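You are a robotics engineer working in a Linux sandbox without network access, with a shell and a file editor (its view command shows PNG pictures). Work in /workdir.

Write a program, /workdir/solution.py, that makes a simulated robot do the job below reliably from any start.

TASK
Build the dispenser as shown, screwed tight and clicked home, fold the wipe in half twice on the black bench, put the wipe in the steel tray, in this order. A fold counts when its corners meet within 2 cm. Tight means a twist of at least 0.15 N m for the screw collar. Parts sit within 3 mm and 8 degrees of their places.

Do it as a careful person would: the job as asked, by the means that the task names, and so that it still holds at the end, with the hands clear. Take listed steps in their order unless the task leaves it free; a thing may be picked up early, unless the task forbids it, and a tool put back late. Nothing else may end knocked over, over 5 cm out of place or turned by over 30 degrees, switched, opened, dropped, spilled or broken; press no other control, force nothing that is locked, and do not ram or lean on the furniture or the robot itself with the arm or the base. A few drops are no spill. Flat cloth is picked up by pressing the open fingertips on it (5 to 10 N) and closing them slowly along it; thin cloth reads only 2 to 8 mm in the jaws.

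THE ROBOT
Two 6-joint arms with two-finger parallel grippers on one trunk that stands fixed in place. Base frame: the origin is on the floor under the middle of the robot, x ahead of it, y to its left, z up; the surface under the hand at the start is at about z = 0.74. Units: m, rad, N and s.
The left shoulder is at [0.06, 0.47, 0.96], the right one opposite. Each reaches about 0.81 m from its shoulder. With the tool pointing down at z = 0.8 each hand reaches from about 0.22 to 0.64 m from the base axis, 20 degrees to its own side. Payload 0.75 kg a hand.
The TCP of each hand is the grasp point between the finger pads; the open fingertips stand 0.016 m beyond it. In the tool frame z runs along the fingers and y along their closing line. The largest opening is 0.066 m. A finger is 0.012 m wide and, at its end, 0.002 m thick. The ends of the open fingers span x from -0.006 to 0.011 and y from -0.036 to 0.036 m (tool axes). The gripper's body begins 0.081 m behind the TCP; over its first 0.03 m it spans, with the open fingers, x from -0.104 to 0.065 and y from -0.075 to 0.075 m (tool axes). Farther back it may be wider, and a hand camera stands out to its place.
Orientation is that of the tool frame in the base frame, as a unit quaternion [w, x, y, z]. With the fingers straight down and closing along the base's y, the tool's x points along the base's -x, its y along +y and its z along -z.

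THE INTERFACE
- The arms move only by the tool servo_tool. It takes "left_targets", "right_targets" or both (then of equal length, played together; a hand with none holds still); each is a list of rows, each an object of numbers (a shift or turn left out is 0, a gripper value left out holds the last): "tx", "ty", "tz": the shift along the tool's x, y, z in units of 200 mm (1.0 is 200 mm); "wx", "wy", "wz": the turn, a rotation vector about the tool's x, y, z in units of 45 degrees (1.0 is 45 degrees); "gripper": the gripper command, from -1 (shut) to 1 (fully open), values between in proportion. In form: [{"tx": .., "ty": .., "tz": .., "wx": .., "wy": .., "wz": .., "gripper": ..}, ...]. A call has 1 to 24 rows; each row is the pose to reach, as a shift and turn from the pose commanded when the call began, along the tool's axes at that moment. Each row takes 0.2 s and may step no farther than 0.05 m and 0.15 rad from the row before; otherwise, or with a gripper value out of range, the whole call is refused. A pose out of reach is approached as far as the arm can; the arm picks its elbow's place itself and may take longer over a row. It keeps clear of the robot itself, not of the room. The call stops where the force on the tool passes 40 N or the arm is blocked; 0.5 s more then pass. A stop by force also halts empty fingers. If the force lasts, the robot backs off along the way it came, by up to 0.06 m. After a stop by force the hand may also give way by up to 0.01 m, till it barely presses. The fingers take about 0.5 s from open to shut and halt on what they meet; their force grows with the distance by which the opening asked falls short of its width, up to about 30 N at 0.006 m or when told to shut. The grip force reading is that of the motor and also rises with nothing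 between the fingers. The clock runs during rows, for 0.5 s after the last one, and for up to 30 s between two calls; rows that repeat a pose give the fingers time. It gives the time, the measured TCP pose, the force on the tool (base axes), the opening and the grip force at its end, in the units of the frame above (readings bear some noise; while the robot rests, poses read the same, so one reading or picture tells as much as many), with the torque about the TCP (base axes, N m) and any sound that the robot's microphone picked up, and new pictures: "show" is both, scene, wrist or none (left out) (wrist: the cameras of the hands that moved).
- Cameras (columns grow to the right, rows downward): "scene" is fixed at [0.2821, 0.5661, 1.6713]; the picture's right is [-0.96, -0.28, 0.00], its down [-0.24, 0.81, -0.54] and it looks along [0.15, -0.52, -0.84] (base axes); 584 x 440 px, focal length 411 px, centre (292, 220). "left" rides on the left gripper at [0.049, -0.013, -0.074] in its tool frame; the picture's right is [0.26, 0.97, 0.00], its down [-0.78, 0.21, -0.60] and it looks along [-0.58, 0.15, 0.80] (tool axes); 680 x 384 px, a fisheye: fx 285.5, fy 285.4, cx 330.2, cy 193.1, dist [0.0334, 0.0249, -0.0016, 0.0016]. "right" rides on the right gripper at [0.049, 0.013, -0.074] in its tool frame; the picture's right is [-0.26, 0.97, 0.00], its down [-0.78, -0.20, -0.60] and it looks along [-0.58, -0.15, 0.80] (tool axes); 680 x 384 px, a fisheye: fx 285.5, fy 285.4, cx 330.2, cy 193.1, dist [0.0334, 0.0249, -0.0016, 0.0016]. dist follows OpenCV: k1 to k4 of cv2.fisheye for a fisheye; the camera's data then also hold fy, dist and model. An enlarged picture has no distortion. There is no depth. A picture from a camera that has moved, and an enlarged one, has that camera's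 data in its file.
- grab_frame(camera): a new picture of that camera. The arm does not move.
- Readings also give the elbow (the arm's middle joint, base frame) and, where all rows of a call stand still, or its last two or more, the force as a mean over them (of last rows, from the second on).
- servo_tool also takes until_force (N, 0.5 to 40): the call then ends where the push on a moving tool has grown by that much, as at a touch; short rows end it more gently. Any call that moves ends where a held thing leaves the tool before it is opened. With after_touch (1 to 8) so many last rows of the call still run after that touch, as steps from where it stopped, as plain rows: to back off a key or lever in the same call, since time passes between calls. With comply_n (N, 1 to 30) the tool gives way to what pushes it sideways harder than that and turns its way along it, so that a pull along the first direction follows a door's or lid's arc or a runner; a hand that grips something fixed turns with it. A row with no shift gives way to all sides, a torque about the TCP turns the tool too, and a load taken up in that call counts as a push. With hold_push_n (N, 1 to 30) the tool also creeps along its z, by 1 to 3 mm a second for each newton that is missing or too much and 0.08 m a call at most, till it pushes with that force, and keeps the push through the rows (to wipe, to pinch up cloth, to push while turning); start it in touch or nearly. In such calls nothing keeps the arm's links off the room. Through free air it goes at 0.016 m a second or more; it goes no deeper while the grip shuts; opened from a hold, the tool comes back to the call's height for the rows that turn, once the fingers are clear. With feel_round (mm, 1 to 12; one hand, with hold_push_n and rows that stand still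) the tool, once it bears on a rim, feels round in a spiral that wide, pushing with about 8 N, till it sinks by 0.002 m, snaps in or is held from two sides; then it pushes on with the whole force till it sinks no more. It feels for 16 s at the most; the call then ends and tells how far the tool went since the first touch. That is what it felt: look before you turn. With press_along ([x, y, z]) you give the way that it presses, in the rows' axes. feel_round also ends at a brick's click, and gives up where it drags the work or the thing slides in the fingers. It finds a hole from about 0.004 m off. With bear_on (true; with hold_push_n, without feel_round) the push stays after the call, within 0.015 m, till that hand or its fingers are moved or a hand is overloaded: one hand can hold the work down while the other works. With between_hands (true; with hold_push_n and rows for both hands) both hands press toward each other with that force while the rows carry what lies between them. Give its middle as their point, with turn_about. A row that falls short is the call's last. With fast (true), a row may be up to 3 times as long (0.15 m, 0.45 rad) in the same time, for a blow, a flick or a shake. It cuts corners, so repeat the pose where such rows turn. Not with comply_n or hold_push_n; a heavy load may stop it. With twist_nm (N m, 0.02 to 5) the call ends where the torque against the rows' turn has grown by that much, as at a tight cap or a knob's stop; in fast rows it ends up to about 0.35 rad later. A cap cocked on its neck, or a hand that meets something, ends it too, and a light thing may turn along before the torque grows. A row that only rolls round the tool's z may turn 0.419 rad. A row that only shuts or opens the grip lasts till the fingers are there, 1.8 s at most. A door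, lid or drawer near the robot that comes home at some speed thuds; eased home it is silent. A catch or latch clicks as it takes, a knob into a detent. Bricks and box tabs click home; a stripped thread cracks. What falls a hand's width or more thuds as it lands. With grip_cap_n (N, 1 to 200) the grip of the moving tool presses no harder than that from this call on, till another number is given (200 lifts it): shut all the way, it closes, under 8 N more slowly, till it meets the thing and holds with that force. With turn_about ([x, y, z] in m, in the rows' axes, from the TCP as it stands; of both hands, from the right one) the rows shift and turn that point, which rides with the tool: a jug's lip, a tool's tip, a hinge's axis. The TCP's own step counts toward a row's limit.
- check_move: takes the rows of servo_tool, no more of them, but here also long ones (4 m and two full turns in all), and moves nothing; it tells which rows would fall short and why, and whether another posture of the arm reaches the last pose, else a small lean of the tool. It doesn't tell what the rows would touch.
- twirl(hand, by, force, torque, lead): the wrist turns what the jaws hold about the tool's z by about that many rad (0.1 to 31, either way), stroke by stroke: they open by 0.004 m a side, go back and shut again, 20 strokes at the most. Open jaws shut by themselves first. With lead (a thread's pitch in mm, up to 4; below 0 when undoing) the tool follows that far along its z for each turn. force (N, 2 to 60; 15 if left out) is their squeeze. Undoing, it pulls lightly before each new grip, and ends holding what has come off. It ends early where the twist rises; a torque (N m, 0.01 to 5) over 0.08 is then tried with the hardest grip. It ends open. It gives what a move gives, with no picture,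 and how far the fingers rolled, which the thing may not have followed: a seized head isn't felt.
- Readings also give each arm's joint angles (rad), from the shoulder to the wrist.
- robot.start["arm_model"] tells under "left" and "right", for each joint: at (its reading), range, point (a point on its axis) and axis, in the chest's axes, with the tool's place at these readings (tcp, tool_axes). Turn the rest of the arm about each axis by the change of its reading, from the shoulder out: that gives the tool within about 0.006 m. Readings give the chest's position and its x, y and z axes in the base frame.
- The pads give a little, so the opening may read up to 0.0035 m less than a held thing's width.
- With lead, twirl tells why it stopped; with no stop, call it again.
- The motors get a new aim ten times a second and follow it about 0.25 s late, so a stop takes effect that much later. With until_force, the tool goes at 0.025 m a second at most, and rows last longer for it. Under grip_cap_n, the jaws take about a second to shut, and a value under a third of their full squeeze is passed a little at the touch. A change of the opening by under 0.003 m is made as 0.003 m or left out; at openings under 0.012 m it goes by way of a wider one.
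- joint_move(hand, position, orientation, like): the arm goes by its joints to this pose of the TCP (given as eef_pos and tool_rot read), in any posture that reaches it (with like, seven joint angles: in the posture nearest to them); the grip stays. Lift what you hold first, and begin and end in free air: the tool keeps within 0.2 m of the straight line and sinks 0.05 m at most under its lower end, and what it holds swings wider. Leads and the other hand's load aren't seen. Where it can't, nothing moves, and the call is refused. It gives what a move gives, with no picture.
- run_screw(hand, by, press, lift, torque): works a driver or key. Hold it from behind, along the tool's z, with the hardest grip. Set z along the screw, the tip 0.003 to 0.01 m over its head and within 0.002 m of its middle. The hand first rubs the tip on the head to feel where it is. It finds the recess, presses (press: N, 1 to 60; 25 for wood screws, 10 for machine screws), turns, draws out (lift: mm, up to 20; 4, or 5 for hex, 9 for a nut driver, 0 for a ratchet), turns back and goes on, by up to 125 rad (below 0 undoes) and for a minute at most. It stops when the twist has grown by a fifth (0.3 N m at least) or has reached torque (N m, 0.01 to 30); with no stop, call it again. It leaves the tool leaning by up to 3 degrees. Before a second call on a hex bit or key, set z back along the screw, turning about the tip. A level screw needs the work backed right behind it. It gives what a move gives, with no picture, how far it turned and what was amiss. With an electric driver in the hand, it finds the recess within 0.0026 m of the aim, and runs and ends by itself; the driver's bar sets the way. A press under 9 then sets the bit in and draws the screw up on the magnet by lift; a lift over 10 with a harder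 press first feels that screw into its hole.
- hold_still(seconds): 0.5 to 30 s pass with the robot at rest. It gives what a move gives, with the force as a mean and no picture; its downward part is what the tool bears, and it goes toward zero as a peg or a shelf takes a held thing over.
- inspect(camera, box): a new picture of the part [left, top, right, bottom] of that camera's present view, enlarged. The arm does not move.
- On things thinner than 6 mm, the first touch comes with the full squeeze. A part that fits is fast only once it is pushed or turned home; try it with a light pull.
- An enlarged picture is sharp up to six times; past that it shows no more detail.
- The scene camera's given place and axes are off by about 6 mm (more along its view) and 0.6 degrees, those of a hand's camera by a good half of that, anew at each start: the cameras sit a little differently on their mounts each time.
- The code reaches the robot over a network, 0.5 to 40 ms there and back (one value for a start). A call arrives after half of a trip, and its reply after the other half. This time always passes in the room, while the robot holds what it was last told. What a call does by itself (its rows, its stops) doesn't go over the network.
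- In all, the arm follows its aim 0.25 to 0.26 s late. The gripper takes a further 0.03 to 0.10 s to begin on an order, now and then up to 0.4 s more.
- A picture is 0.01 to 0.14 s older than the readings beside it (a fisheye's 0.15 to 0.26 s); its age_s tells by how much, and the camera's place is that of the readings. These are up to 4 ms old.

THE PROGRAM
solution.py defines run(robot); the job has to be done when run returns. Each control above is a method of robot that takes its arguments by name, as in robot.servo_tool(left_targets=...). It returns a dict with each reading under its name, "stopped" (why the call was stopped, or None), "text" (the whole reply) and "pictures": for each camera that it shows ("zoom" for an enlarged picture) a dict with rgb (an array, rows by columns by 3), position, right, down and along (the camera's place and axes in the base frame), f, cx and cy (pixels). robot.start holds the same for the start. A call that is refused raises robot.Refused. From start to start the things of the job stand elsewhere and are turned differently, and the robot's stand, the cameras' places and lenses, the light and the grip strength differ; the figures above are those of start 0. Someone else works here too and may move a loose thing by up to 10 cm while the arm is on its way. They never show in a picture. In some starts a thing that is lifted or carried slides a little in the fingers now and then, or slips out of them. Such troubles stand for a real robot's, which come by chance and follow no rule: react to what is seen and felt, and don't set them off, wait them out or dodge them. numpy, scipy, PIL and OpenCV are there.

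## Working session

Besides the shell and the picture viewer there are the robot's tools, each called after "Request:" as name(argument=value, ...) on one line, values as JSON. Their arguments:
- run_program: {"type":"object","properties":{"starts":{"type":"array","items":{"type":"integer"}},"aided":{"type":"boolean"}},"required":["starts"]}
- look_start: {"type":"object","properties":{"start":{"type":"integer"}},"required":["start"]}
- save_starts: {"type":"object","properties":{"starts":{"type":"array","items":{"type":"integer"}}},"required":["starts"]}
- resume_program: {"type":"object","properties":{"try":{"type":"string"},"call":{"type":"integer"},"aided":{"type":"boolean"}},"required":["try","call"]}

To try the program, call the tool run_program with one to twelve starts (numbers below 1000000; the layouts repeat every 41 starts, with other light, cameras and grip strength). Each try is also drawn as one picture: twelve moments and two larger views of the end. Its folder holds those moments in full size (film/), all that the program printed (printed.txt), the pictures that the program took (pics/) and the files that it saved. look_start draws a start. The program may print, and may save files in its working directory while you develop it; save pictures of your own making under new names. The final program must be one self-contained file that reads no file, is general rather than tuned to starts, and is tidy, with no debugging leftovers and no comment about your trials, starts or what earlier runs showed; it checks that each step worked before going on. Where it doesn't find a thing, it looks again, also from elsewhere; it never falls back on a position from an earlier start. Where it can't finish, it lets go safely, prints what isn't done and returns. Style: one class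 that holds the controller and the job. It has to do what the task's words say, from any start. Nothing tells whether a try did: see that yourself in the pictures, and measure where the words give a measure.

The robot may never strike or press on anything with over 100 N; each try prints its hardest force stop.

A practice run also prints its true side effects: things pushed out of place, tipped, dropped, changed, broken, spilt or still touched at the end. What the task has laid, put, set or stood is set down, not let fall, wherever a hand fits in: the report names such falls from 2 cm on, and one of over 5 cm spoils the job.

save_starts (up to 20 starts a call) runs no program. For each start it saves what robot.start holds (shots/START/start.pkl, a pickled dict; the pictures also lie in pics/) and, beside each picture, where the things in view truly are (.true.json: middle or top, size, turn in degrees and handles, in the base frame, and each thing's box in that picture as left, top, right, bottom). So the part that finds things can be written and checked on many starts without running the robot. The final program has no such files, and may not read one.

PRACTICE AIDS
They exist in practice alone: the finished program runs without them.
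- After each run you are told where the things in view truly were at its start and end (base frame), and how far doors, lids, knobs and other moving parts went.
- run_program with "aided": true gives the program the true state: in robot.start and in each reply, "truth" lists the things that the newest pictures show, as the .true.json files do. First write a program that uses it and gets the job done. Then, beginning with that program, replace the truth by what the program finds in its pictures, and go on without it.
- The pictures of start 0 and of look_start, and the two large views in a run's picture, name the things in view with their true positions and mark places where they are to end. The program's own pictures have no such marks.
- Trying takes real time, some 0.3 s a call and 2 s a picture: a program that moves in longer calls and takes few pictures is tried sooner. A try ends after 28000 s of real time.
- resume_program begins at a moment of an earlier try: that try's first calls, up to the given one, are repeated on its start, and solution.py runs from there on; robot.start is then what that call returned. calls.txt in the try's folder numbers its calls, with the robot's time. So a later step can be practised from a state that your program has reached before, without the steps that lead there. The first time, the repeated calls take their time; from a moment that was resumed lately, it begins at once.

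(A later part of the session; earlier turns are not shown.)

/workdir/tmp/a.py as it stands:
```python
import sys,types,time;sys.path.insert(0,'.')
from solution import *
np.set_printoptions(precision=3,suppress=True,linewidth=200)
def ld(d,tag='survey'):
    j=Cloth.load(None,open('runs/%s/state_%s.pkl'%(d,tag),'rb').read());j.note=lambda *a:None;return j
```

```bash
cd /workdir; sed -n 1,330p src/70_wipe.py
```

```text
    # ------------------------------------------------------------------ seeing the wipe

    @staticmethod
    def paleness(view, colours):
        """How much brighter and bluer than the bench in a view these colours are: about 1 for the wipe."""
        pixels = view.rgb[::4, ::4].reshape(-1, 3)
        share = pixels[:, 1] / np.percentile(pixels[:, 1], 98)
        ratios = np.log((colours + 5) / (np.median(pixels[np.abs(share - 0.48) < 0.17], axis=0) + 5))
        red, green, blue = np.moveaxis(ratios, -1, 0)
        return np.maximum(green, 0.1 * green) + 1.4 * np.maximum(green + blue - 2 * red, 0)

    def cloth(self, views, centre, reach, cell):
        """Points of the largest pale patch on the bench within reach of a centre, and points seen to be bare."""
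        counts = np.full(2, 4 * int(reach / cell / 2))
        origin = centre[:2] - (counts - 1) * cell / 2
        points = np.dstack([origin + np.moveaxis(np.indices(counts), 0, 2) * cell, np.full(counts, BENCH)])
        votes = 0
        for view in views:
            image, weight = self.chart(view, origin, cell, counts, BENCH + 0.003)
            votes += weight * np.sign(self.paleness(view, cv2.GaussianBlur(image, (0, 0), 0.8)) - 0.5)
        free = (self.room_at(points) > CELL) & (np.abs(apply(inverse(self.places['tray'].pose), points)).max(2) > 0.112)
        patches, _ = ndimage.label(ndimage.binary_opening((votes > 0) & free, iterations=round(cell / 0.001)))
        return points[patches == np.bincount(patches.ravel(), minlength=2)[1:].argmax() + 1], points[votes < 0]

    def overlook(self, centre, aside=0.0):
        """Three pictures from the right hand, high over a spot or a little to one side of it."""
        arm = self.right
        way = azimuth(centre - arm.shoulder) + aside
        spot = arm.shoulder + heading(way) * np.clip(norm((centre - arm.shoulder)[:2]) - 0.12, 0.3, 0.45)
        return self.tour(arm, [(*spot[:2], 0.97, way + yaw, lean, way) for yaw, lean in ((0.6, 0), (0, -0.35), (-0.6, 0))])

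    def find_tray(self, *spared):
        """See where the tray stands now, and map the room that all but the named things leave over the bench."""
        last = self.places.pop('tray', None)
        views = self.overlook(last.pose[:3, 3]) if last else []
        if not (last and self.locate('tray', views, (last.pose[:3, 3], 0.13))
                or self.locate('tray', views + self.tour(self.right, STATIONS['right']), TRAY_AREA)):
            raise Mishap('the tray is nowhere to be seen')
        self.map_room(self.obstacles('tray', *spared))

    def find_wipe(self):
        """Look down on the wipe; gives its corners, in the order of the supposed outline whose sides it has."""
        centre, views = self.outlines[0].mean(0), []
        for aside in (0, 0.25, -0.25):
            views += self.overlook(centre, aside)
            points, bare = self.cloth(views, centre, 0.32, 0.002)
            self.show_cloth('wipe', views, centre, 0.32, 0.002, points)  # dev
            for outline in self.outlines if len(points) > 2000 else ():
                centre, corner = points.mean(0), self.corner(outline, 0, 1)
                first = self.bisector(corner) + np.pi
                first += wrap(np.radians(cv2.minAreaRect(points[:, :2].astype(np.float32))[2] + 45) - first, np.pi / 2)
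                ways = first - np.sign(np.linalg.det(corner)) * np.arange(4) * np.pi / 2
                seen = np.array([self.apex(points, heading(way)) for way in ways])
                beside = np.vstack([seen + 0.012 * heading(ways + side) for side in (-np.pi / 2, np.pi / 2)])
                whole = cKDTree(bare).query(beside)[0].max() < 0.005
                self.note('OUTLINE', *seen[:, :2], self.sides(seen), self.sides(outline), whole)  # dev
                if np.abs(self.sides(seen) - self.sides(outline)).max() < 0.035 and (whole or aside < 0):
                    self.outlines = [seen]
                    return seen
        raise Unfinished("the wipe doesn't lie flat and square")

    @staticmethod
    def sides(outline):
        return norm(outline - np.roll(outline, -1, axis=0))

    def folds(self, outline):
        return round(4 - self.sides(outline).sum() / SIDE)

    @staticmethod
    def apex(points, outward):
        """Where the two edges meet that bound the points at a right-angled corner."""
        sides = [heading(azimuth(outward) + way * np.pi / 4) for way in (-1, 1)]
        near = points[points @ outward > (points @ outward).max() - 0.018]
        return Z * BENCH + sum(side * np.percentile(near @ side, 99) for side in sides)

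    @staticmethod
    def flat_apex(points, bare, corner):
        """Where the edges of a single layer meet near a corner; None if it is tucked under, which makes it blunt."""
        points, bare = (apply(inverse(corner), each)[:, :2] for each in (points, bare))
        tip = points[points.sum(1).argmin()]
        outer = cKDTree(bare).query([points - 0.001, points - 0.005])[0].max(0) < 0.0008
        rim = points[outer & (norm(points - tip) < 0.055)] - tip
        edges = [edge[edge[:, 0] > edge[:, 1] + 0.003] for edge in (rim, rim[:, ::-1])]
        if min(map(len, edges)) < 12:
            return None
        slopes, offsets = np.transpose([np.polyfit(*edge.T, 1) for edge in edges[::-1]])
        if slopes.sum() < -0.1 or np.abs(slopes).max() > 0.6:
            return None
        return apply(corner, np.r_[tip + (offsets + slopes * offsets[::-1]) / (1 - slopes.prod()), 0])

    def find_corner(self, view, corner, reach, flat=False):
        """How far from its supposed place a view shows a corner of the wipe, or None if it doesn't."""
        point = corner[:3, 3]
        points, bare = self.cloth([view], point, reach + (0.05 if flat else 0.025), 0.001)
        self.show_cloth('corner', [view], point, reach + (0.05 if flat else 0.025), 0.001, points, corner)  # dev
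        if min(len(points), len(bare)) < 300:
            return None
        apex = self.flat_apex(points, bare, corner) if flat else self.apex(points, -heading(self.bisector(corner)))
        if apex is None:
            self.note('BLUNT', view.arm.name, '#%d' % (self.n - 1))  # dev
            return None
        self.seen(view.arm, corner, apex - point, np.sum(norm(bare - apex) < 0.015), norm(points - apex).min())  # dev
        plain = np.sum(norm(bare - apex) < 0.015) > (100 if view.arm else 400) and norm(points - apex).min() < 0.02
        return apex - point if (flat or plain) and norm(apex - point) < reach else None

    def align_scene(self, view):
        """Correct the scene camera's axes by the free corners of the wipe that a hand has seen, once two agree."""
        scene, outline = self.scene, self.outlines[-1]
        for i, point in enumerate(outline[:2 if self.folds(outline) else 4]):
            free = min(norm(self.tool(arm)[:3, 3] - point) for arm in self.arms) > 0.1
            miss = self.find_corner(view, self.corner(outline, i, i + 1), 0.07) if free else None
            if miss is not None:
                scene.hints.append(scene.error + swing(point + miss - view.pose[:3, 3], point - view.pose[:3, 3]))
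        agreed = max(([hint for hint in scene.hints if norm(hint - one) < 0.006] for one in scene.hints), key=len, default=[])
        if len(agreed) > 1:
            scene.error, scene.aligned = np.mean(agreed, axis=0), True
        self.note('ALIGN', scene.error, len(agreed), scene.hints)  # dev

    # ------------------------------------------------------------------ planning for the wipe

    @staticmethod
    def corner(outline, index, other):
        """The frame of a corner of an outline: its y runs along the edge to the other corner, its x along the second."""
        edges = unit(outline[[(2 * index - other) % 4, other % 4]] - outline[index])
        return pose(outline[index], np.vstack([edges, Z]).T)

    @staticmethod
    def bisector(corner):
        return azimuth(corner[:, 0] + corner[:, 1])

    @staticmethod
    def wipe_pose(outline):
        """The frame in the middle of an outline's first side, with x inward; of the halved wipe that is the open side."""
        return pose(outline[:2].mean(0), turn(Z * (azimuth(outline[0] - outline[1]) - np.pi / 2)))

    @staticmethod
    def tiptoe(point, yaws, leans):
        """Tool poses with the fingertips at a point; a lean is a level vector, as long as the fingers lean that way."""
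        T = np.zeros((*np.shape(leans)[:-1], 4, 4)) + np.eye(4)
        turns = Rotation.from_rotvec(np.cross(leans, Z)) * Rotation.from_rotvec(np.multiply.outer(yaws, Z))
        T[..., :3, :3] = turns.as_matrix() @ downward(0)
        return shifted(T, point - T[..., :3, :3] @ TIP + Z * 0.005 * np.abs(T[..., 2, :1]))

    def posture(self, stance):
        return self.joints(stance.arm, self.tiptoe(stance.point, stance.yaw, stance.lean))

    def map_room(self, cloud):
        """Note for each cell over the bench how far it is from these points and from the rim of the tray."""
        tops, rim = np.full(MAP_SIZE[:2], -1), apply(self.places['tray'].pose, resample(FORMS['tray'].lines[0], CELL)[0])
        cells = np.clip(np.round((np.vstack([cloud, rim]) - MAP_ORIGIN) / CELL).astype(int), 0, MAP_SIZE - 1)
        np.maximum.at(tops, tuple(cells[:, :2].T), cells[:, 2])
        self.room = ndimage.distance_transform_edt(ndimage.grey_closing(tops, 5)[..., None] < np.arange(MAP_SIZE[2])) * CELL

    def room_at(self, points):
        cells = np.clip(((points - MAP_ORIGIN) / CELL + 0.5).astype(int), 0, MAP_SIZE - 1)
        return self.room[cells[..., 0], cells[..., 1], cells[..., 2]]

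    def spare_room(self, outline):
        """How far the wipe would lie from the things on the bench and from its front edge."""
        points = np.vstack([resample(outline, 0.015)[0], resample((outline + outline.mean(0)) / 2, 0.03)[0]])
        return min(self.room_at(points).min(), outline[:, 0].min() - self.front_edge())

    def leeway(self, arm, point, postures, opening):
        """The room round hand and forearm in each posture with the fingertips at a point, and the hand's probes."""
        q = postures + arm.errors[:6]
        elbow = Rotation.from_euler('ZY', np.c_[q[:, 0], q[:, 1] + q[:, 2]])
        turns = (elbow * Rotation.from_euler('ZYZ', q[:, 3:])).as_matrix().transpose(0, 2, 1)
        point = point + Z * 0.005 * np.abs(turns[:, :1, 2:])
        hand = point + (HAND_PROBES[:, :3] + np.outer(HAND_PROBES[:, 4], Y * opening) - TIP) @ turns
        forearm = point - [TIP + Z * arm.lengths[2]] @ turns - elbow.apply(Z)[:, None] * np.arange(0, 0.25, 0.04)[:, None]
        rooms = np.minimum(self.room_at(hand) - HAND_PROBES[:, 3], hand[..., 2] - BENCH + 0.012 - HAND_PROBES[:, 3])
        return np.minimum(rooms.min(1), self.room_at(forearm).min(1) - 0.05), hand

    def stance(self, arm, corner, gap, spots, yaws, leans, costs, opening=0.02, before=None):
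        """The cheapest of these yaws and leans with which the fingertips can stand at spots in a corner's frame.

        The hand keeps within gap of the fingertips on the side of the other hand, and clear of things on its way
        from the stance before. A cost of 100 or more means that it is out of easy reach or short of room.
        """
        yaws = yaws + np.zeros(len(leans))
        for point in apply(corner, spots):
            T = self.tiptoe(point, yaws, leans)
            q, strain = self.joints(arm, T), self.strain(arm, T)
            costs = costs + strain ** 2 + 100 * (strain > 0.95) * strain + 100 * (np.abs(q[:, 5] - q[:, 0] + yaws) > np.pi)
            q, yaws, leans, costs = (each[costs < costs.min() + 50] for each in (q, yaws, leans, costs))
            room, hand = self.leeway(arm, point, q, opening)
            room = np.minimum(room, gap - ((hand - point) @ corner[:3, 1]).max(1))
            for share in (0.25, 0.5, 0.75) if before else ():
                between = point + share * (before.point - point), q + share * (self.posture(before) - q)
                room = np.minimum(room, self.leeway(arm, *between, opening)[0] + 0.005)
            costs = costs + 0.5 * np.exp(-np.maximum(room, 0) / 0.01) + (room < 0) * (100 - 1e4 * room)
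        best = costs.argmin()
        return Record(arm=arm, point=apply(corner, spots[0]), yaw=yaws[best], lean=leans[best], cost=costs[best])

    def pinching(self, route):
        """The stance for pinching the wipe at the start of a route, with a fingertip down on either side of the corner."""
        style, inward = route.style, self.bisector(route.source)
        skews, tilts = np.mgrid[-style.skew:style.skew + 0.01:0.1, -1:1:41j].reshape(2, -1)
        spots, leans = np.outer([style.bite, style.bite + style.give], X + Y), heading(route.yaw + skews) * tilts[:, None]
        costs = 2.5 * norm(leans - heading(inward) * style.lean) ** 2 + 500 * skews ** 2
        stance = self.stance(route.arm, route.source, style.gap, spots, route.yaw + skews, leans, costs, style.opening)
        return self.displaced(stance, heading(inward - np.pi / 2) * 1.8 * style.bite * (stance.yaw - route.yaw))

    def pressing(self, arm, frame, spots, yaw):
        """The stance for pressing both open fingertips on spots of the wipe."""
        leans = np.outer(np.arange(-20, 21) * 0.05, heading(yaw))
        return self.stance(arm, frame, np.inf, spots, yaw, leans, norm(leans) ** 2, OPENING)

    def smoothing(self, corner):
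        """The stance for smoothing the folded wipe along its open side up to this corner."""
        return cheapest(*[self.pressing(arm, corner, [(0.1, 0.02, 0), (0.03, 0.012, 0)], azimuth(corner[:, 1]) + turns * np.pi)
                          for arm in self.arms for turns in (-1, 0, 1)])

    def passing(self, route, stop, before=None, watch=False):
        """The stance at a stop of a hand's route; with watch, its camera shows the bench round the target."""
        target, pinch, (*spot, swivel, over, care) = route.target, route.pinch, stop
        side, twists = np.sign(np.linalg.det(target)), TWISTS if before else [0]
        wanted = (turn(Z * (route.turn + side * swivel)) @ turn(np.cross(Z, route.source[:3, 0]) * over)
                  @ self.tiptoe(0, pinch.yaw, pinch.lean)[:3, :3])
        rest, rough = downward(0) @ wanted.T @ TILTS, pinch.yaw + route.turn + side * (swivel + 0.62 * over)
        yaws = rough + np.clip(wrap(azimuth(rest[:, 0] + np.cross(rest[:, 1], Z)) - rough), -0.5, 0.5)
        yaws, leans = np.add.outer(twists, yaws).ravel(), np.tile(LEANS, (len(twists), 1))
        T = self.tiptoe(apply(target, spot), yaws, leans)
        costs = care * np.arccos(np.clip((np.sum(T[:, :3, :3] * wanted, (1, 2)) - 1) / 2, -1, 1)) ** 2
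        costs += 3 * np.repeat(twists, len(LEANS)) ** 2
        if watch:
            here, around = self.tool(route.arm), apply(target, lathe((0, 15), (0, 40))[::6])
            around = apply(here, (around - T[:, None, :3, 3]) @ T[:, :3, :3]).reshape(-1, 3)
            costs -= 5 * self.in_sight(self.imagine(route.arm, here), around).reshape(len(T), -1).mean(1)
        stance = self.stance(route.arm, target, route.style.gap, [spot], yaws, leans, costs, before=before)  # dev
        stance.rest = np.degrees(np.abs(turn_vector(self.tiptoe(0, stance.yaw, stance.lean)[:3, :3] @ wanted.T) @ target[:3, 1::-1]))  # dev
        return stance  # dev
        return self.stance(route.arm, target, route.style.gap, [spot], yaws, leans, costs, before=before)

    def leaving(self, route):
        """The stance with the fingers drawn out of the wipe; they lean another way only where room is short."""
        last, style = route.stance, route.style
        spot = apply(inverse(route.target), last.point) + style.exit
        return self.stance(route.arm, route.target, np.inf, [spot], last.yaw, last.lean + LEANS / 2, 10 * norm(LEANS) ** 2,
                           style.slack, last)

    def plan_route(self, arm, source, target, style, limit):
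        """How a hand, either way round, can bring a part of the wipe from source to target at a cost under the limit."""
        best, way = Record(cost=np.inf), azimuth(source[:3, 3] - arm.shoulder)
        if limit <= 0 or max(norm(T[:2, 3] - arm.shoulder[:2]) for T in (source, target)) > REACH:
            return best
        for yaw in way + wrap(self.bisector(source) - way + np.array([0, np.pi])):
            route = Record(arm=arm, source=source, target=target, style=style, yaw=yaw,
                           turn=wrap(azimuth(target[:, 1]) - azimuth(source[:, 1])))
            route.pinch, ends = self.pinching(route), [stops[-1] for stops, _, _ in style.legs.values()]
            route.cost = route.pinch.cost
            for stop in (ends[-1], *ends[:-1][:2]):
                if route.cost < min(limit, best.cost):
                    route.cost += self.passing(route, stop).cost
            if route.cost < min(limit, best.cost):
                best = route
        return best

    def plan_routes(self, before, after, sources, targets, style, limit):
        """How both hands can bring two corners of one outline to two corners of another."""
        plan = Record(cost=0, routes=[])
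        for arm, way in zip(self.arms, (1, -1)):
            plan.routes.append(self.plan_route(arm, self.corner(before, *sources[::way]), self.corner(after, *targets[::way]),
                                               style, limit - plan.cost))
            plan.cost += plan.routes[-1].cost
        return plan

    def plan_laying(self, outline, limit):
        """How to draw the folded wipe by its closed corner over the rim of the tray and into its middle."""
        best, tray, source = Record(cost=np.inf), self.places['tray'].pose, self.corner(outline, 2, 3)
        for way in np.pi / 2 + wrap(azimuth(tray[:, 0]), np.pi / 2) + np.array([-0.6, 0.6]):
            change = wrap(way - self.bisector(source))
            target = pose(tray[:3, 3] - heading(way) * 0.105 - Y * 0.008, turn(Z * change) @ source[:3, :3])
            tail = apply(source, (0.07, 0.07, 0)) - target[:3, 3]
            cost = 2 * change ** 2 + 30 * np.cross(tail, heading(way))[2] ** 2
            route = self.plan_route(self.right, source, target, TRAY_LAYING, min(limit, best.cost) - cost)
            if route.cost < np.inf:
                best = Record(cost=cost + route.cost, routes=[route])
        return best

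    def plan_second_fold(self, outline, limit):
        """How to turn one end of the halved wipe over onto the other; the first route is that on its open side."""
        best, outline = Record(cost=np.inf), apply(self.wipe_pose(outline), HALVED)
        for end, haul in product(([0, 3], [1, 2]), HAULS):
            sources = sorted(end, key=lambda i: -outline[i, 1])
            targets = [i ^ 1 for i in sources]
            after = outline + unit(outline[sources[0]] - outline[targets[0]]) * haul
            after[sources] += 0.43 * (after[targets] - after[sources])
            room, bound = self.spare_room(after), min(limit, best.cost)
            if room > 0.008:
                plan = self.plan_routes(outline, after, sources, targets, SECOND_FOLD, bound)
                after[sources] = after[targets] + unit(after[sources] - after[targets]) * SIDE / 2
                result = after[sorted(targets) + end[::-1]]
                routes, along = plan.routes[::1 if sources == end else -1], unit(outline[0] - outline[1])
                shoulder = self.arms[sources != end].shoulder
                cost = plan.cost + 0.02 / room + HEAD_ON * (unit((after[end[0] ^ 1] - shoulder) * (X + Y)) @ along) ** 2
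                if cost < bound:
                    cost += min(self.smoothing(routes[0].target).cost / 5, 30)
                cost += 3 * self.plan_laying(result + Y * 0.025, (bound - cost) / 3).cost
                if cost < bound:
                    best = Record(cost=cost, work=self.fold_again, routes=routes, result=result)
        return best

    def rate_sites(self, room, limit):
        """Note the places that have room for the halved wipe, and what the second fold costs at and round each."""
        outlines = [apply(pose((x, y, BENCH), turn(Z * yaw)), HALVED)
                    for x, y, yaw in np.mgrid[0.22:0.62:0.02, -0.28:0.2:0.02, -np.pi:np.pi:np.pi / 12].reshape(3, -1).T]
        outlines.sort(key=lambda outline: norm(outline.mean(0)[:2] - [0.45, 0]))
        sites = [Record(outline=outline, room=self.spare_room(outline)) for outline in outlines]
        sites = [site for site in sites if site.room > room][:900]
        costs = np.array([self.plan_second_fold(site.outline, limit).cost for site in sites])
        ends = np.array([site.outline[:2].ravel() for site in sites])
        for site, cost, end in zip(sites, costs, ends):
            site.cost = cost + 40 / (1 + np.sum(costs[norm(ends - end) < 0.065] < np.inf))
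        self.sites = sorted(sites, key=lambda site: site.cost)

    def plan_slide(self, outline, result, cost, limit):
        """How one hand can slide the wipe from one outline to another, where the rest of the work has this cost."""
        best, start = Record(cost=np.inf), self.wipe_pose(outline)
        form = apply(inverse(start), outline)
        change = offset(start, self.wipe_pose(result), form.mean(0))
        shares = np.linspace(0, 1, int(max(norm(change[:3]) / 0.04, abs(change[5]) / 0.3)) + 2)
        poses = [shifted(turned(start, change[3:] * share, outline.mean(0)), change[:3] * share) for share in shares]
        if cost > limit or any(self.spare_room(apply(T, form)) < 0.004 for T in poses[1:]):
            return best
        ahead = change[:3] @ start[:3, :3]
        spot = form.mean(0) + ahead / (norm(ahead) + 0.1 * abs(change[5]) + 0.001) * (0.3 * np.ptp(form, axis=0) - 0.013)
        for arm, yaw in product(self.arms, np.arange(-4, 5) * np.pi / 2 + azimuth(start[:, 0])):
            total, stances = cost + 2 * np.sin(yaw - azimuth(start[:, 0])) ** 2, []
```

```bash
cd /workdir; sed -n 330,660p src/70_wipe.py
```

```text
            total, stances = cost + 2 * np.sin(yaw - azimuth(start[:, 0])) ** 2, []
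            for T, share in zip(poses, shares):
                if total < min(limit, best.cost):
                    stances.append(self.pressing(arm, T, [spot], yaw + change[5] * share))
                    total += stances[-1].cost
            if total < min(limit, best.cost):
                best = Record(cost=total, work=self.slide, routes=stances, result=result)
        return best

    def plan_halved_slide(self, outline, limit):
        """How to slide the halved wipe to a place where it can be folded again."""
        best, start, options = Record(cost=np.inf), self.wipe_pose(outline), []
        for site in takewhile(lambda site: site.cost + SLIDING < limit, self.sites):
            change = offset(start, self.wipe_pose(site.outline), HALVED.mean(0))
            length = 40 * norm(change[:3]) + 12 * abs(change[5])
            if length > 0.8:
                options.append((site.cost + 0.04 / site.room + SLIDING + length, site.outline))
        for cost, result in sorted(options, key=lambda option: option[0])[:12]:
            best = cheapest(best, self.plan_slide(apply(start, HALVED), result, cost, min(limit, best.cost)))
        return best

    def plan_open_slide(self, outline, limit):
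        """How to slide the open wipe to a place where it is easier to pick up."""
        best = Record(cost=np.inf)
        for length, way in product((0.05, 0.1), np.arange(8) * np.pi / 4):
            result, cost, bound = outline + heading(way) * length, SLIDING / 3 + 40 * length, min(limit, best.cost)
            if self.spare_room(result) > 0.008:
                cost += self.plan_first_fold(result, bound - cost).cost
                best = cheapest(best, self.plan_slide(outline, result, cost, bound))
        return best

    def plan_first_fold(self, outline, limit):
        """How to lift the open wipe by one side, lay half of it down and bring that side back onto the other."""
        best = Record(cost=np.inf)
        for site, i in product(self.sites, range(4)):
            way, bound = 1 if outline[i - 1, 1] > outline[i, 1] else -1, min(limit, best.cost) - 0.04 / site.room
            if abs(wrap(azimuth(site.outline[1] - site.outline[0]) - azimuth(outline[i] - outline[i - 1]))) < 1.3:
                plan = self.plan_routes(outline, site.outline, [(i - 1) % 4, i][::way], [0, 1][::way], FIRST_FOLD,
                                        bound - min(site.cost, self.sites[0].cost + SLIDING))
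                cost = plan.cost + min(site.cost, self.plan_halved_slide(site.outline, min(site.cost, bound - plan.cost)).cost)
                if cost < bound:
                    best = Record(cost=cost + 0.04 / site.room, work=self.fold_once, routes=plan.routes, result=site.outline)
        return best

    # ------------------------------------------------------------------ handling the wipe

    @staticmethod
    def displaced(stance, shift):
        return Record(**{**vars(stance), 'point': stance.point + shift})

    def hover(self, stance, opening):
        self.travel(stance.arm, self.tiptoe(stance.point + Z * 0.035, stance.yaw, stance.lean), opening)

    def make_way(self, stance):
        """Take the other hand away if it is near where this one is to work."""
        other = self.arms[stance.arm is self.left]
        if norm(self.tool(other)[:3, 3] - stance.point) < 0.3:
            self.park(other)

    def touch_down(self, stance):
        """Set the open fingertips on the bench and bear on them; gives how far they have strayed as they landed."""
        arm, goal = stance.arm, self.tiptoe(stance.point, stance.yaw, stance.lean)
        self.move(arm, shifted(goal, Z * 0.012), speed=0.01, relax=True)
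        self.settle(arm, shifted(goal, Z * 0.012), TIP, 0.0015)
        self.move(arm, shifted(goal, -Z * 0.001), speed=0.005, free=False, steady=True)
        for _ in range(4):
            before = self.tool(arm)
            self.press(arm, TIP, 4)
            self.note('touch', arm.name, offset(goal, before, TIP)[:3], offset(goal, self.tool(arm), TIP)[:3], 'roll', self.tool(arm)[2, 1], arm.force)  # dev
            if offset(before, self.tool(arm), TIP)[2] > -0.0012:
                break
        return offset(goal, self.tool(arm), TIP)[:3] * [1, 1, 0]

    def gather(self, routes):
        """Shut the jaws slowly along the bench, giving way inward as the corners rise between them."""
        starts = [self.tool(route.arm) for route in routes]
        for _ in range(4):
            widths, moves = np.r_[np.arange(0, max(route.arm.width for route in routes), 0.005)[::-1], 0, 0], []
            for route, start in zip(routes, starts):
                arm, give = route.arm, route.source[:3, :3] @ (X + Y) * route.style.give
                openings = np.minimum(widths, arm.width)
                path = [self.joints(arm, shifted(start, give * (1 - opening / route.style.opening))) for opening in openings]
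                moves.append((arm, path + self.loading(arm, TIP, 3), openings))
            if not self.drive(moves, free=False, steady=True, grip_cap_n=200)['stopped']:
                break

    def carry(self, stops, speed, force=0.0):
        """Move the hands together through the stops, each a list of stances; the fingertips go straight."""
        arms, rows = [stance.arm for stance in stops[0]], []
        postures = np.array([list(map(self.posture, stop)) for stop in stops])
        for before, after in zip(postures, postures[1:]):
            ends = [(self.tool(arm, a), self.tool(arm, b)) for arm, a, b in zip(arms, before, after)]
            length = max(max(norm(offset(A, B, TIP)[:3]) / speed, angle_between(A, B) / max(0.08, 2.4 * speed)) for A, B in ends)
            for share in self.eased(length):
                poses = map(self.tool, arms, before + share * (after - before))
                rows.append([self.joints(arm, shifted(T, apply(A + share * (B - A) - T, TIP)))
                             for arm, T, (A, B) in zip(arms, poses, ends)])
        paths = np.swapaxes(np.add(rows, [self.loading(arm, TIP, force) for arm in arms]), 0, 1)
        for _ in range(4):
            if not self.drive([(arm, path, None) for arm, path in zip(arms, paths)], free=False)['stopped']:
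                return
            paths = paths[:, sum(norm(path - arm.q) for arm, path in zip(arms, paths)).argmin():]
        raise Mishap('a hand is blocked')

    def follow(self, routes, *legs):
        """Move the hands through these legs of their routes."""
        for leg in legs:
            ways, ((*stops, last), speed, watchers) = [], routes[0].style.legs[leg]
            for index, route in enumerate(routes):
                way = [route.stance]
                for stop in stops:
                    way.append(self.passing(route, stop, way[-1]))
                route.stance = self.passing(route, last, way[-1], index < watchers)
                ways.append(way + [route.stance])
            self.note('stances', leg, *[[(round(s.cost), 'bend', *map(round, s.rest), 'yaw', round(np.degrees(s.yaw)), *(np.linalg.solve(r.target[:3, :3], s.lean)[:2] * 100).round().astype(int).tolist()) for s in way[1:]] for r, way in zip(routes, ways)])  # dev
            self.carry(list(zip(*ways)), speed)
            self.probe('wipe', leg)  # dev

    def straddle(self, route, deeper):
        """Set a hand's fingertips on either side of the corner that it is to pinch."""
        self.hover(self.pinching(route), route.style.opening)
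        miss = self.find_corner(self.look(route.arm), route.source, 0.04)
        if miss is None:
            self.hover(self.displaced(self.pinching(route), route.source[:3, :3] @ [-0.012, -0.012, 0.025]), route.style.opening)
            miss = self.find_corner(self.look(route.arm), route.source, 0.04)
        if miss is None:
            raise Mishap('a corner of the wipe is not where it was')
        route.source, route.misses = shifted(route.source, miss), route.misses + [miss]
        route.stance = route.pinch = self.displaced(self.pinching(route), route.source[:3, :3] @ (X + Y) * deeper)
        self.note('stance', route.arm.name, route.stance.point, 'yaw', np.degrees(route.stance.yaw), 'lean', route.stance.lean @ heading(self.bisector(route.source)), 'cost', route.stance.cost, 'seen', miss)  # dev
        stray = self.touch_down(route.stance)
        if norm(stray) > 0.0022:
            self.touch_down(self.displaced(route.stance, -0.8 * stray))

    def pinch(self, routes):
        """Take hold of the wipe where the routes begin and lift it a little."""
        self.routes = routes  # dev
        self.make_way(routes[0].pinch)
        for route, firm in zip(routes, routes[0].style.firm):
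            route.firm, route.misses = firm, []
        for attempt in range(5):
            for route in routes:
                self.straddle(route, 0.0015 * min(attempt, 2))
            if len(routes) == 2 and attempt == 0:
                self.align_scene(self.watch(self.outlines[-1]))
            self.gather(routes)
            down = [self.displaced(route.stance, apply(self.tool(route.arm), TIP) - route.stance.point) for route in routes]
            for route, stance in zip(routes, down):
                route.stance = self.displaced(stance, route.source[:3, :3] @ [0.005, 0, 0.035])
            self.carry([down, [route.stance for route in routes]], 0.012)
            for route in routes:
                self.anchor(route.arm)
            self.note('WIDTHS', *[route.arm.width for route in routes])  # dev
            routes = [route for route in routes if not (route.firm if attempt < 2 else 0.0006) < route.arm.width < 0.012]
            if not routes:
                return
        raise Mishap("the wipe can't be pinched")

    def release(self, routes):
        """Stop pulling, open the jaws no more than the cloth needs and draw the fingers out of it."""
        for stance in (route.stance for route in routes):
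            goal = self.tiptoe(stance.point, stance.yaw, stance.lean)
            if norm(offset(goal, self.tool(stance.arm), TIP)[:2]) < 0.0075:     # farther off, taut cloth holds the hand back
                self.settle(stance.arm, goal, TIP, 0.002)
        self.probe('wipe', 'down')  # dev
        self.drive([(route.arm, [route.arm.q], None) for route in routes], free=False)
        self.call('servo_tool', **{route.arm.name + '_targets': [{'gripper': self.grip_value(route.style.slack)}] * 3
                                   for route in routes})
        for route in routes:
            self.carry([[route.stance], [self.leaving(route)]], 0.01)
        self.probe('wipe', 'laid')  # dev

    def aim_at_corners(self, routes, reach, flat=True):
        """Look where the two corners lie that the held ones are to meet; tells whether both are found."""
        seen = [self.find_corner(self.look(route.arm), route.target, reach, flat) for route in routes]
        seen = [miss for miss in seen if miss is not None]
        misses, along = np.resize(seen, (2, 3)), routes[0].target[:3, 0]
        ahead = np.outer(misses @ along, along)
        for route, shift in zip(routes, ahead + (misses - ahead).mean(0)):
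            route.target = shifted(route.target, shift)
        return len(seen) == 2

    def land(self, routes, targets):
        """Let the wipe hang and lay its lower half out from the targets; tells whether its corners lie flat."""
        for route, target in zip(routes, targets):
            route.target = target
        self.follow(routes, 'hang', 'land', 'return')
        found = self.aim_at_corners(routes, 0.065)
        if max((inverse(target) @ route.target)[0, 3] for route, target in zip(routes, targets)) < 0.012:
            return found
        if any(self.passing(route, *route.style.legs['back'][0]).cost > 100 for route in routes):
            return False
        self.follow(routes, 'back', 'return')
        return self.aim_at_corners(routes, 0.065)

    def fold_once(self, routes):
        """Let the open wipe hang from two corners, lay its lower half on the bench and the upper half on that."""
        self.pinch(routes)
        targets = [route.target for route in routes]
        if not any(self.land(routes, targets) for _ in range(6)):
            self.aim_at_corners(routes, 0.08, flat=False)
        self.follow(routes, 'approach')
        self.aim_at_corners(routes, 0.03)
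        for route, spring in zip(routes, SPRING):
            route.target = route.target @ pose(spring)
        self.follow(routes, 'lay')
        self.release(routes)

    def fold_again(self, routes):
        """Draw the halved wipe back by one end, turn that end over onto the other and smooth the open side."""
        (first, second), along, across = routes, *routes[0].target[:3, :2].T
        self.pinch(routes)
        misses, thickness = [route.misses[0] for route in routes], np.clip(first.arm.width, 0.0018, 0.0032)
        skew = along * (along @ (misses[1] - misses[0]))
        first.target, second.target = shifted(first.target, misses[0]), shifted(second.target, misses[0] + skew)
        self.follow(routes, 'haul', 'return')
        lower = shifted(first.target, along * 0.022)
        miss = self.find_corner(self.watch([lower[:3, 3]]), lower, 0.07) if self.scene.aligned else None
        if miss is None:
            miss = self.find_corner(self.look(first.arm), lower, 0.06)
        ahead, aside = (0, 0) if miss is None else (0.9 * miss @ along, miss @ across)
        ahead += 6 * (thickness - 0.0023)       # a thicker pinch holds more cloth, which unrolls when it is let go
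        self.note('AIM', ahead, aside)  # dev
        second.target, pivot = shifted(second.target, -2 * skew), apply(first.target, (0.27, 0.022, 0))
        for route in routes:
            route.target = shifted(turned(route.target, np.cross(across, along) * aside / 0.24, pivot), along * ahead)
        self.follow(routes, 'lay')
        self.release(routes)
        self.smooth(first.target)
        self.probe('wipe', 'dabbed')  # dev

    def smooth(self, corner):
        """Walk the fingertips from the crease to a corner: the rear one pins the wipe while the other strokes ahead."""
        stance, ahead = self.smoothing(corner), -corner[:3, 0]
        if stance.cost > 130:
            return
        arm, openings, start = stance.arm, np.linspace(0.013, 0.063, 10), self.tiptoe(stance.point, stance.yaw, stance.lean)
        self.note('smooth', arm.name, stance.cost, stance.lean)  # dev
        self.make_way(stance)
        self.hover(self.displaced(stance, Z * 0.005), openings[0])
        self.touch_down(self.displaced(stance, Z * 0.003))
        rear = stance.point - ahead * openings[0] / 2
        for step in range(3):
            way = 1 - 2 * (step % 2)
            pin = rear + ahead * (step // 2 * np.ptp(openings) + step % 2 * openings[-1])
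            pin[2] = BENCH + offset(start, self.tool(arm), TIP)[2] - abs(self.tool(arm)[2, 1]) * arm.width / 2 - 0.001
            widths, tilt = np.pad(openings[::way], 1, 'edge'), np.cross(ahead, Z) * way * 0.08
            path = [self.joints(arm, turned(shifted(start, pin - stance.point + ahead * way * width / 2), tilt, pin))
                    for width in widths]
            self.drive([(arm, path + self.loading(arm, TIP, 3), widths)], free=False)
            T = self.tool(arm)  # dev
            self.note('walk', step, *sorted([apply(inverse(corner) @ T, TIP + Y * s * arm.width / 2) for s in (1, -1)], key=lambda p: -p[0]), arm.force)  # dev
        self.rise(arm, 0.04)
        self.probe('wipe', 'smooth')  # dev
        dab = self.displaced(stance, corner[:3, :3] @ (-0.09, -0.01, 0.003))
        self.hover(dab, openings[0])
        miss = self.find_corner(self.look(arm), corner, 0.04)
        self.touch_down(dab if miss is None else self.displaced(dab, miss))
        self.rise(arm, 0.04)

    def slide(self, stances):
        """Press both fingertips on the wipe and take it along over the bench."""
        arm = stances[0].arm
        self.make_way(stances[0])
        self.hover(stances[0], OPENING)
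        self.touch_down(stances[0])
        for before, after in zip(stances, stances[1:]):
            sunk = offset(self.tiptoe(before.point, before.yaw, before.lean), self.tool(arm), TIP)[2]
            self.carry([[self.displaced(stance, Z * sunk)] for stance in (before, after)], 0.008, force=7)
            self.note('slide', arm.name, offset(self.tiptoe(after.point, after.yaw, after.lean), self.tool(arm), TIP), arm.force)  # dev
        self.rise(arm, 0.04)
        self.probe('wipe', 'slid')  # dev

    def stand_back(self):
        """Let go of the wipe, if a hand still holds it, and take both hands away."""
        for arm in self.arms:
            if arm.width < 0.012:
                self.jaws(arm, 0.03)
        for arm in self.arms:
            self.park(arm)

    def fold_wipe(self):
        """Work on the wipe till a look shows it folded twice."""
        for attempt in range(8):
            self.stand_back()
            view, outline = self.watch(self.outlines[0]), self.find_wipe()
            folds = self.folds(outline)
            self.probe('wipe', 'found')  # dev
            if folds == 2:
                return
            self.align_scene(view)
            for limit in (100, 400, 900):
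                plan = (self.plan_first_fold, self.plan_second_fold)[folds](outline, limit)
                if attempt < 2 + 3 * folds:
                    plan = cheapest(plan, (self.plan_open_slide, self.plan_halved_slide)[folds](outline, min(limit, plan.cost)))
                if plan.cost < np.inf:
                    break
            else:
                raise Unfinished('the arms have no room to fold the wipe')
            self.outlines.insert(0, plan.result)
            self.planned(plan)  # dev
            plan.work(plan.routes)
        raise Unfinished("the wipe doesn't stay folded")

    def lay_in_tray(self):
        """Draw the folded wipe into the tray and see that none of it is left outside."""
        self.stand_back()
        self.find_tray()
        plan = self.plan_laying(self.find_wipe(), 600)
        if plan.cost == np.inf:
            raise Unfinished("the folded wipe can't be reached")
        self.planned(plan)  # dev
        self.pinch(plan.routes)
        self.probe('wipe', 'held')  # dev
        self.follow(plan.routes, 'lift', 'lay')
        self.release(plan.routes)
        centre = self.places['tray'].pose[:3, 3]
        views = self.overlook(centre + Y * 0.1)
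        self.locate('tray', views, (centre, 0.13))
        outside, _ = self.cloth(views, centre + Y * 0.1, 0.24, 0.002)
        self.show_cloth('tray', views, centre + Y * 0.1, 0.24, 0.002, outside)  # dev
        self.note('OUTSIDE', len(outside))  # dev
        if len(outside) > 1500:
            raise Mishap('the wipe is not in the tray')

    def show_cloth(self, *words): pass  # dev
    def planned(self, *words): pass  # dev
    def seen(self, *words): pass  # dev
```

```bash
cd /workdir; sed -n 1,110p src/20_arm.py; ls; ls -d tries/044* 2>/dev/null || ls -d */044*; cat tmp/b.py
```

```text
    # ------------------------------------------------------------------ kinematics

    def describe_arm(self, name):
        """Geometry, friction estimate and calibration of one arm."""
        start = self.robot.start
        model = start['arm_model'][name]
        used = [0, 1, 3, 4, 5, 6]
        at = np.array(model['at'])[used]
        axes = np.array(model['axis'])[used]
        _, shoulder, elbow, _, wrist, _ = np.array(model['point'])[used]
        upper, fore, hand = elbow - shoulder, wrist - elbow, np.array(model['tcp']) - wrist
        arm = Record(
            name=name, shoulder=shoulder + start['chest position'], lengths=norm([upper, fore, hand]),
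            crook=np.arctan2(upper[:2] @ unit((wrist - shoulder)[:2]), upper[2]) - at[1],
            signs=np.sign([axes[0, 2], 1, 1, axes[3] @ fore, 1, axes[5] @ hand]),
            limits=np.array(model['range'])[used],
            sag=np.array([0, -0.009, -0.004, 0, 0, 0]),                     # middle of each joint's dead band
            play=np.array([0.0065, 0.012, 0.009, 0.003, 0.0025, 0.0055]),   # half of its width
            unsure=False,                                                   # the robot has changed its own aim
            errors=np.zeros(len(ARM_ERRORS)), held=None, rested=True,
            balance=self.white_balance(start['pictures'][name]['rgb']))
        self.note_readings(arm, start)
        arm.command = arm.q + arm.sag
        arm.mount = inverse(self.forward(arm, arm.q)) @ self.given_pose(start['pictures'][name])
        arm.lens = self.make_view(arm, start['pictures'][name])
        return arm

    @staticmethod
    def forward(arm, q):
        """Tool pose at these joint angles."""
        upper, fore, hand = arm.lengths
        a, b = q[1] + arm.crook, q[1] + q[2]
        waist = turn(Z * q[0])
        R = waist @ turn(Y * b) @ turn(Z * q[3]) @ turn(Y * q[4]) @ turn(Z * q[5])
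        wrist = waist @ [upper * np.sin(a) + fore * np.sin(b), 0, upper * np.cos(a) + fore * np.cos(b)]
        return pose(arm.shoulder + wrist + hand * R[:, 2], R)

    @staticmethod
    def backward(arm, T):
        """Joint angles (elbow up, wrist bent down) for tool poses; the arm is stretched if they are too far."""
        upper, fore, hand = arm.lengths
        wrist = T[..., :3, 3] - hand * T[..., :3, 2] - arm.shoulder
        reach = np.clip(norm(wrist), 0.05, upper + fore - 1e-6)
        waist, zenith = azimuth(wrist), np.arctan2(norm(wrist[..., :2]), wrist[..., 2])
        a = zenith - np.arccos((upper ** 2 + reach ** 2 - fore ** 2) / (2 * upper * reach))
        b = zenith + np.arccos((fore ** 2 + reach ** 2 - upper ** 2) / (2 * fore * reach))
        c, s = np.cos(waist), np.sin(waist)
        axes = [[c * np.cos(b), s * np.cos(b), -np.sin(b)], [-s, c, 0 * b], [c * np.sin(b), s * np.sin(b), np.cos(b)]]
        W = np.einsum('ij...,...jk->ik...', axes, T[..., :3, :3])
        return np.array([waist, a - arm.crook, b - a + arm.crook, np.arctan2(W[1, 2], W[0, 2]),
                         np.arccos(np.clip(W[2, 2], -1, 1)), np.arctan2(W[2, 1], -W[2, 0])]).T

    def tool(self, arm, q=None, errors=None):
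        """Where the tool truly is at these (or the present) joint readings."""
        q = arm.q if q is None else q
        errors = arm.errors if errors is None else errors
        return shifted(self.forward(arm, q + errors[:6]), errors[6:9])

    def joints(self, arm, T):
        """The joint readings at which the tool truly has this pose."""
        return self.backward(arm, shifted(T, -arm.errors[6:9])) - arm.errors[:6]

    def strain(self, arm, T):
        """How awkward poses are for the arm: 0 is easy, 1 or more is not to be used."""
        q = self.joints(arm, T)
        bend = q[..., 2] - arm.crook
        room = np.minimum(q - arm.limits[:, 0], arm.limits[:, 1] - q)[..., [0, 1, 3, 4, 5]].min(-1)
        return np.max([(0.85 - bend) / 0.4, (bend - 2.2) / 0.35, (0.7 - q[..., 4]) / 0.52, (0.4 - room) / 0.33], 0, initial=0)

    # ------------------------------------------------------------------ motion

    def note_readings(self, arm, reply):
        w, x, y, z = reply[arm.name + '_tool_rot']
        arm.q = self.backward(arm, pose(reply[arm.name + '_eef_pos'], Rotation.from_quat([x, y, z, w]).as_matrix()))
        arm.posture = list(reply[arm.name + '_joint angles'])
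        arm.width = reply[arm.name + '_grip_width']
        arm.force = np.array(reply.get(arm.name + '_mean force', reply[arm.name + '_contact_force']))
        arm.torque = np.array(reply[arm.name + '_ft_torque'])

    def call(self, control, **arguments):
        """Use one of the robot's controls and note what it reads afterwards."""
        reply = getattr(self.robot, control)(**arguments)
        self.sounds += str(reply.get('heard') or '')
        for arm in self.arms:
            self.note_readings(arm, reply)
        return reply

    def drive(self, moves, free=True, relax=False, steady=False, **options):
        """Play joint paths of equal length, given as (arm, joint rows, openings or None).

        Each joint is aimed past its target by its dead band; with steady, the way of the whole path counts for
        that. In free air what is left over teaches the band. With relax the aim ends in the middle of the band,
        where the joint doesn't creep.
        """
        plans, pushes = [], []
        for arm, path, openings in moves:
            way = np.vstack([arm.q, path])
            index, span = np.arange(1, len(way)), len(way) if steady else 2
            ahead = way[np.minimum(index + span, len(path))] - way[np.maximum(index - span - 1, 0)]
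            push = np.clip(ahead / 0.0015, -1, 1) ** 3
            aims = way[1:] + arm.sag + arm.play * push
            plans.append((arm, np.vstack([aims, aims[-1], way[-1] + arm.sag]) if relax else aims, openings))
            pushes.append(push[-1])
        reply = self.play(plans, **options)
        for (arm, path, _), push in zip(moves, pushes):
            if free and not arm.unsure:
                miss = np.clip(path[-1] - arm.q, -0.015, 0.015) * (np.abs(push) > 0.9)
                arm.sag += miss * [0.4, 0.4, 0.4, 0.3, 0.2, 0.3]
                arm.play = np.clip(arm.play + 0.08 * miss * push, 0.001, 0.02)
        return reply
dev
pics
runs
shots
solution.py
src
start0
tmp
tools
runs/044_start100
runs/044_start101
runs/044_start102
runs/044_start103
runs/044_start104
runs/044_start105
runs/044_start106
runs/044_start107
runs/044_start108
runs/044_start109
runs/044_start39
runs/044_start40
from a import *
import glob,json
from PIL import Image
def ld2(d,tag='survey'):
    j=ld(d,tag);j.outlines=[j.squared(np.array([[*j.places[f'corner {i}'].pose[:2, 3], BENCH] for i in range(4)]))];return j
def views(j,d,lo,hi):
    out=[]
    for f in sorted(glob.glob('runs/%s/pics/*_left.png'%d)):
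        if lo<=int(f.split('/')[-1][:3])<=hi:
            p=json.load(open(f[:-3]+'json'));p['rgb']=np.array(Image.open(f).convert('RGB'));out.append(j.make_view(j.left,p))
    return out
if __name__=='__main__':
    j=ld2('042_start25');j.note=print;V=views(j,'042_start25',62,90)[:3];print(len(V));j.places.pop('bottle');j.missing['bottle']=np.array([.48,.25,.8])
    t=time.time();j.locate('bottle',V,(j.missing['bottle'],0.14));T=j.places['bottle'].pose;print(apply(T,FORMS['bottle'].middle),T[:3,2],time.time()-t)
    p=j.plan_fitting(j.left,'bottle');print(p and (p.cost,p.pitch,j.joints(j.left,p.start),j.joints(j.left,p.end)))
    j=ld2('042_start20');arm=j.left;print(j.free_spots(arm,'cover'))
    j.pick=lambda a,n,p:print('pick',n,p.cost,p.pitch,p.end[:3,3]);j.set_down=lambda *a:None
    t=time.time();print(j.shift_part(arm,'cover',np.inf),time.time()-t)
    j=ld2('042_start27');print(j.outlines[0]);j.note=print
    j.find_tray=lambda *s:j.map_room(j.obstacles('tray',*s));j.slide=lambda r:print([(s.arm.name,s.point,s.cost) for s in r]);j.park=lambda a:None
    for n in STEPS:j.uncover(n)
    for d in sorted(glob.glob('runs/03[79]_*/state_survey.pkl')+glob.glob('runs/042_*/state_survey.pkl')):
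        j=ld2(d.split('/')[1]);m=max((max(cv2.pointPolygonTest(j.outlines[0][:, :2].astype(np.float32), p[:2].tolist(), True) for p in apply(j.places[n].pose,FORMS[n].skin)),n) for n in STEPS if n in j.places)
        print(d.split('/')[1][9:],'%.0f %s'%(m[0]*1000,m[1]),end='; ')
```

```bash
cd /workdir; for s in 104 105; do cat runs/044_start$s/printed.txt | tail -20; ls runs/044_start$s/pics | grep png | tail -70 | tr '\n' ' '; echo; done; cat runs/044_start102/printed.txt | tail -20; cat tmp/a.py | head -30
```

```text
Done: look over the bench.
Done: build the dispenser.
Done: fold the wipe twice.
Done: put the wipe in the tray.
Done: see that the dispenser still stands.
294_zoom.png 305_zoom.png 308_zoom.png 317_zoom.png 318_zoom.png 327_zoom.png 328_zoom.png 345_zoom.png 346_zoom.png 357_zoom.png 358_zoom.png 369_zoom.png 370_zoom.png 375_zoom.png 384_zoom.png 390_right.png 393_right.png 396_right.png 400_zoom.png 403_right.png 406_right.png 409_right.png 412_right.png 415_right.png 418_right.png 423_left.png 429_right.png 434_zoom.png 442_left.png 444_right.png 449_left.png 451_right.png 456_left.png 458_right.png 463_left.png 465_right.png 468_left.png 470_right.png 482_zoom.png 485_right.png 488_right.png 492_right.png 504_zoom.png 507_right.png 510_right.png 513_right.png 523_zoom.png 526_right.png 529_right.png 532_right.png 536_left.png 549_right.png 554_zoom.png 563_zoom.png 598_right.png 607_zoom.png 610_right.png 613_right.png 616_right.png 621_right.png 624_right.png 628_right.png 631_right.png 634_right.png 637_right.png 640_right.png 658_right.png 661_right.png 664_right.png 669_zoom.png 
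Done: look over the bench.
Trying again: the collar has been moved.
Done: build the dispenser.
Done: fold the wipe twice.
Done: put the wipe in the tray.
Done: see that the dispenser still stands.
361_zoom.png 362_zoom.png 368_zoom.png 378_zoom.png 383_right.png 386_right.png 389_right.png 393_zoom.png 396_right.png 399_right.png 402_right.png 405_right.png 408_right.png 411_right.png 416_left.png 430_right.png 434_zoom.png 443_left.png 445_right.png 449_left.png 451_right.png 454_left.png 456_right.png 473_zoom.png 476_right.png 479_right.png 482_right.png 497_zoom.png 500_right.png 503_right.png 506_right.png 517_zoom.png 520_right.png 523_right.png 526_right.png 538_zoom.png 542_right.png 545_right.png 548_right.png 551_right.png 554_right.png 557_right.png 560_right.png 563_right.png 566_right.png 579_zoom.png 582_right.png 585_right.png 588_right.png 591_right.png 605_left.png 611_zoom.png 616_zoom.png 618_right.png 646_right.png 656_zoom.png 659_right.png 662_right.png 665_right.png 671_right.png 674_right.png 677_right.png 680_right.png 683_right.png 686_right.png 689_right.png 706_right.png 709_right.png 712_right.png 717_zoom.png 
Done: look over the bench.
Trying again: the cover has been moved.
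Trying again: the cover can't be reached where it is.
Trying again: the cover can't be reached where it is.
Trying again: the cover can't be reached where it is.
Trying again: the cover can't be reached where it is.
Trying again: the cover can't be reached where it is.
Not done: build the dispenser, fold the wipe twice, put the wipe in the tray, see that the dispenser still stands, because the cover can't be reached where it is.
import sys,types,time;sys.path.insert(0,'.')
from solution import *
np.set_printoptions(precision=3,suppress=True,linewidth=200)
def ld(d,tag='survey'):
    j=Cloth.load(None,open('runs/%s/state_%s.pkl'%(d,tag),'rb').read());j.note=lambda *a:None;return j
```

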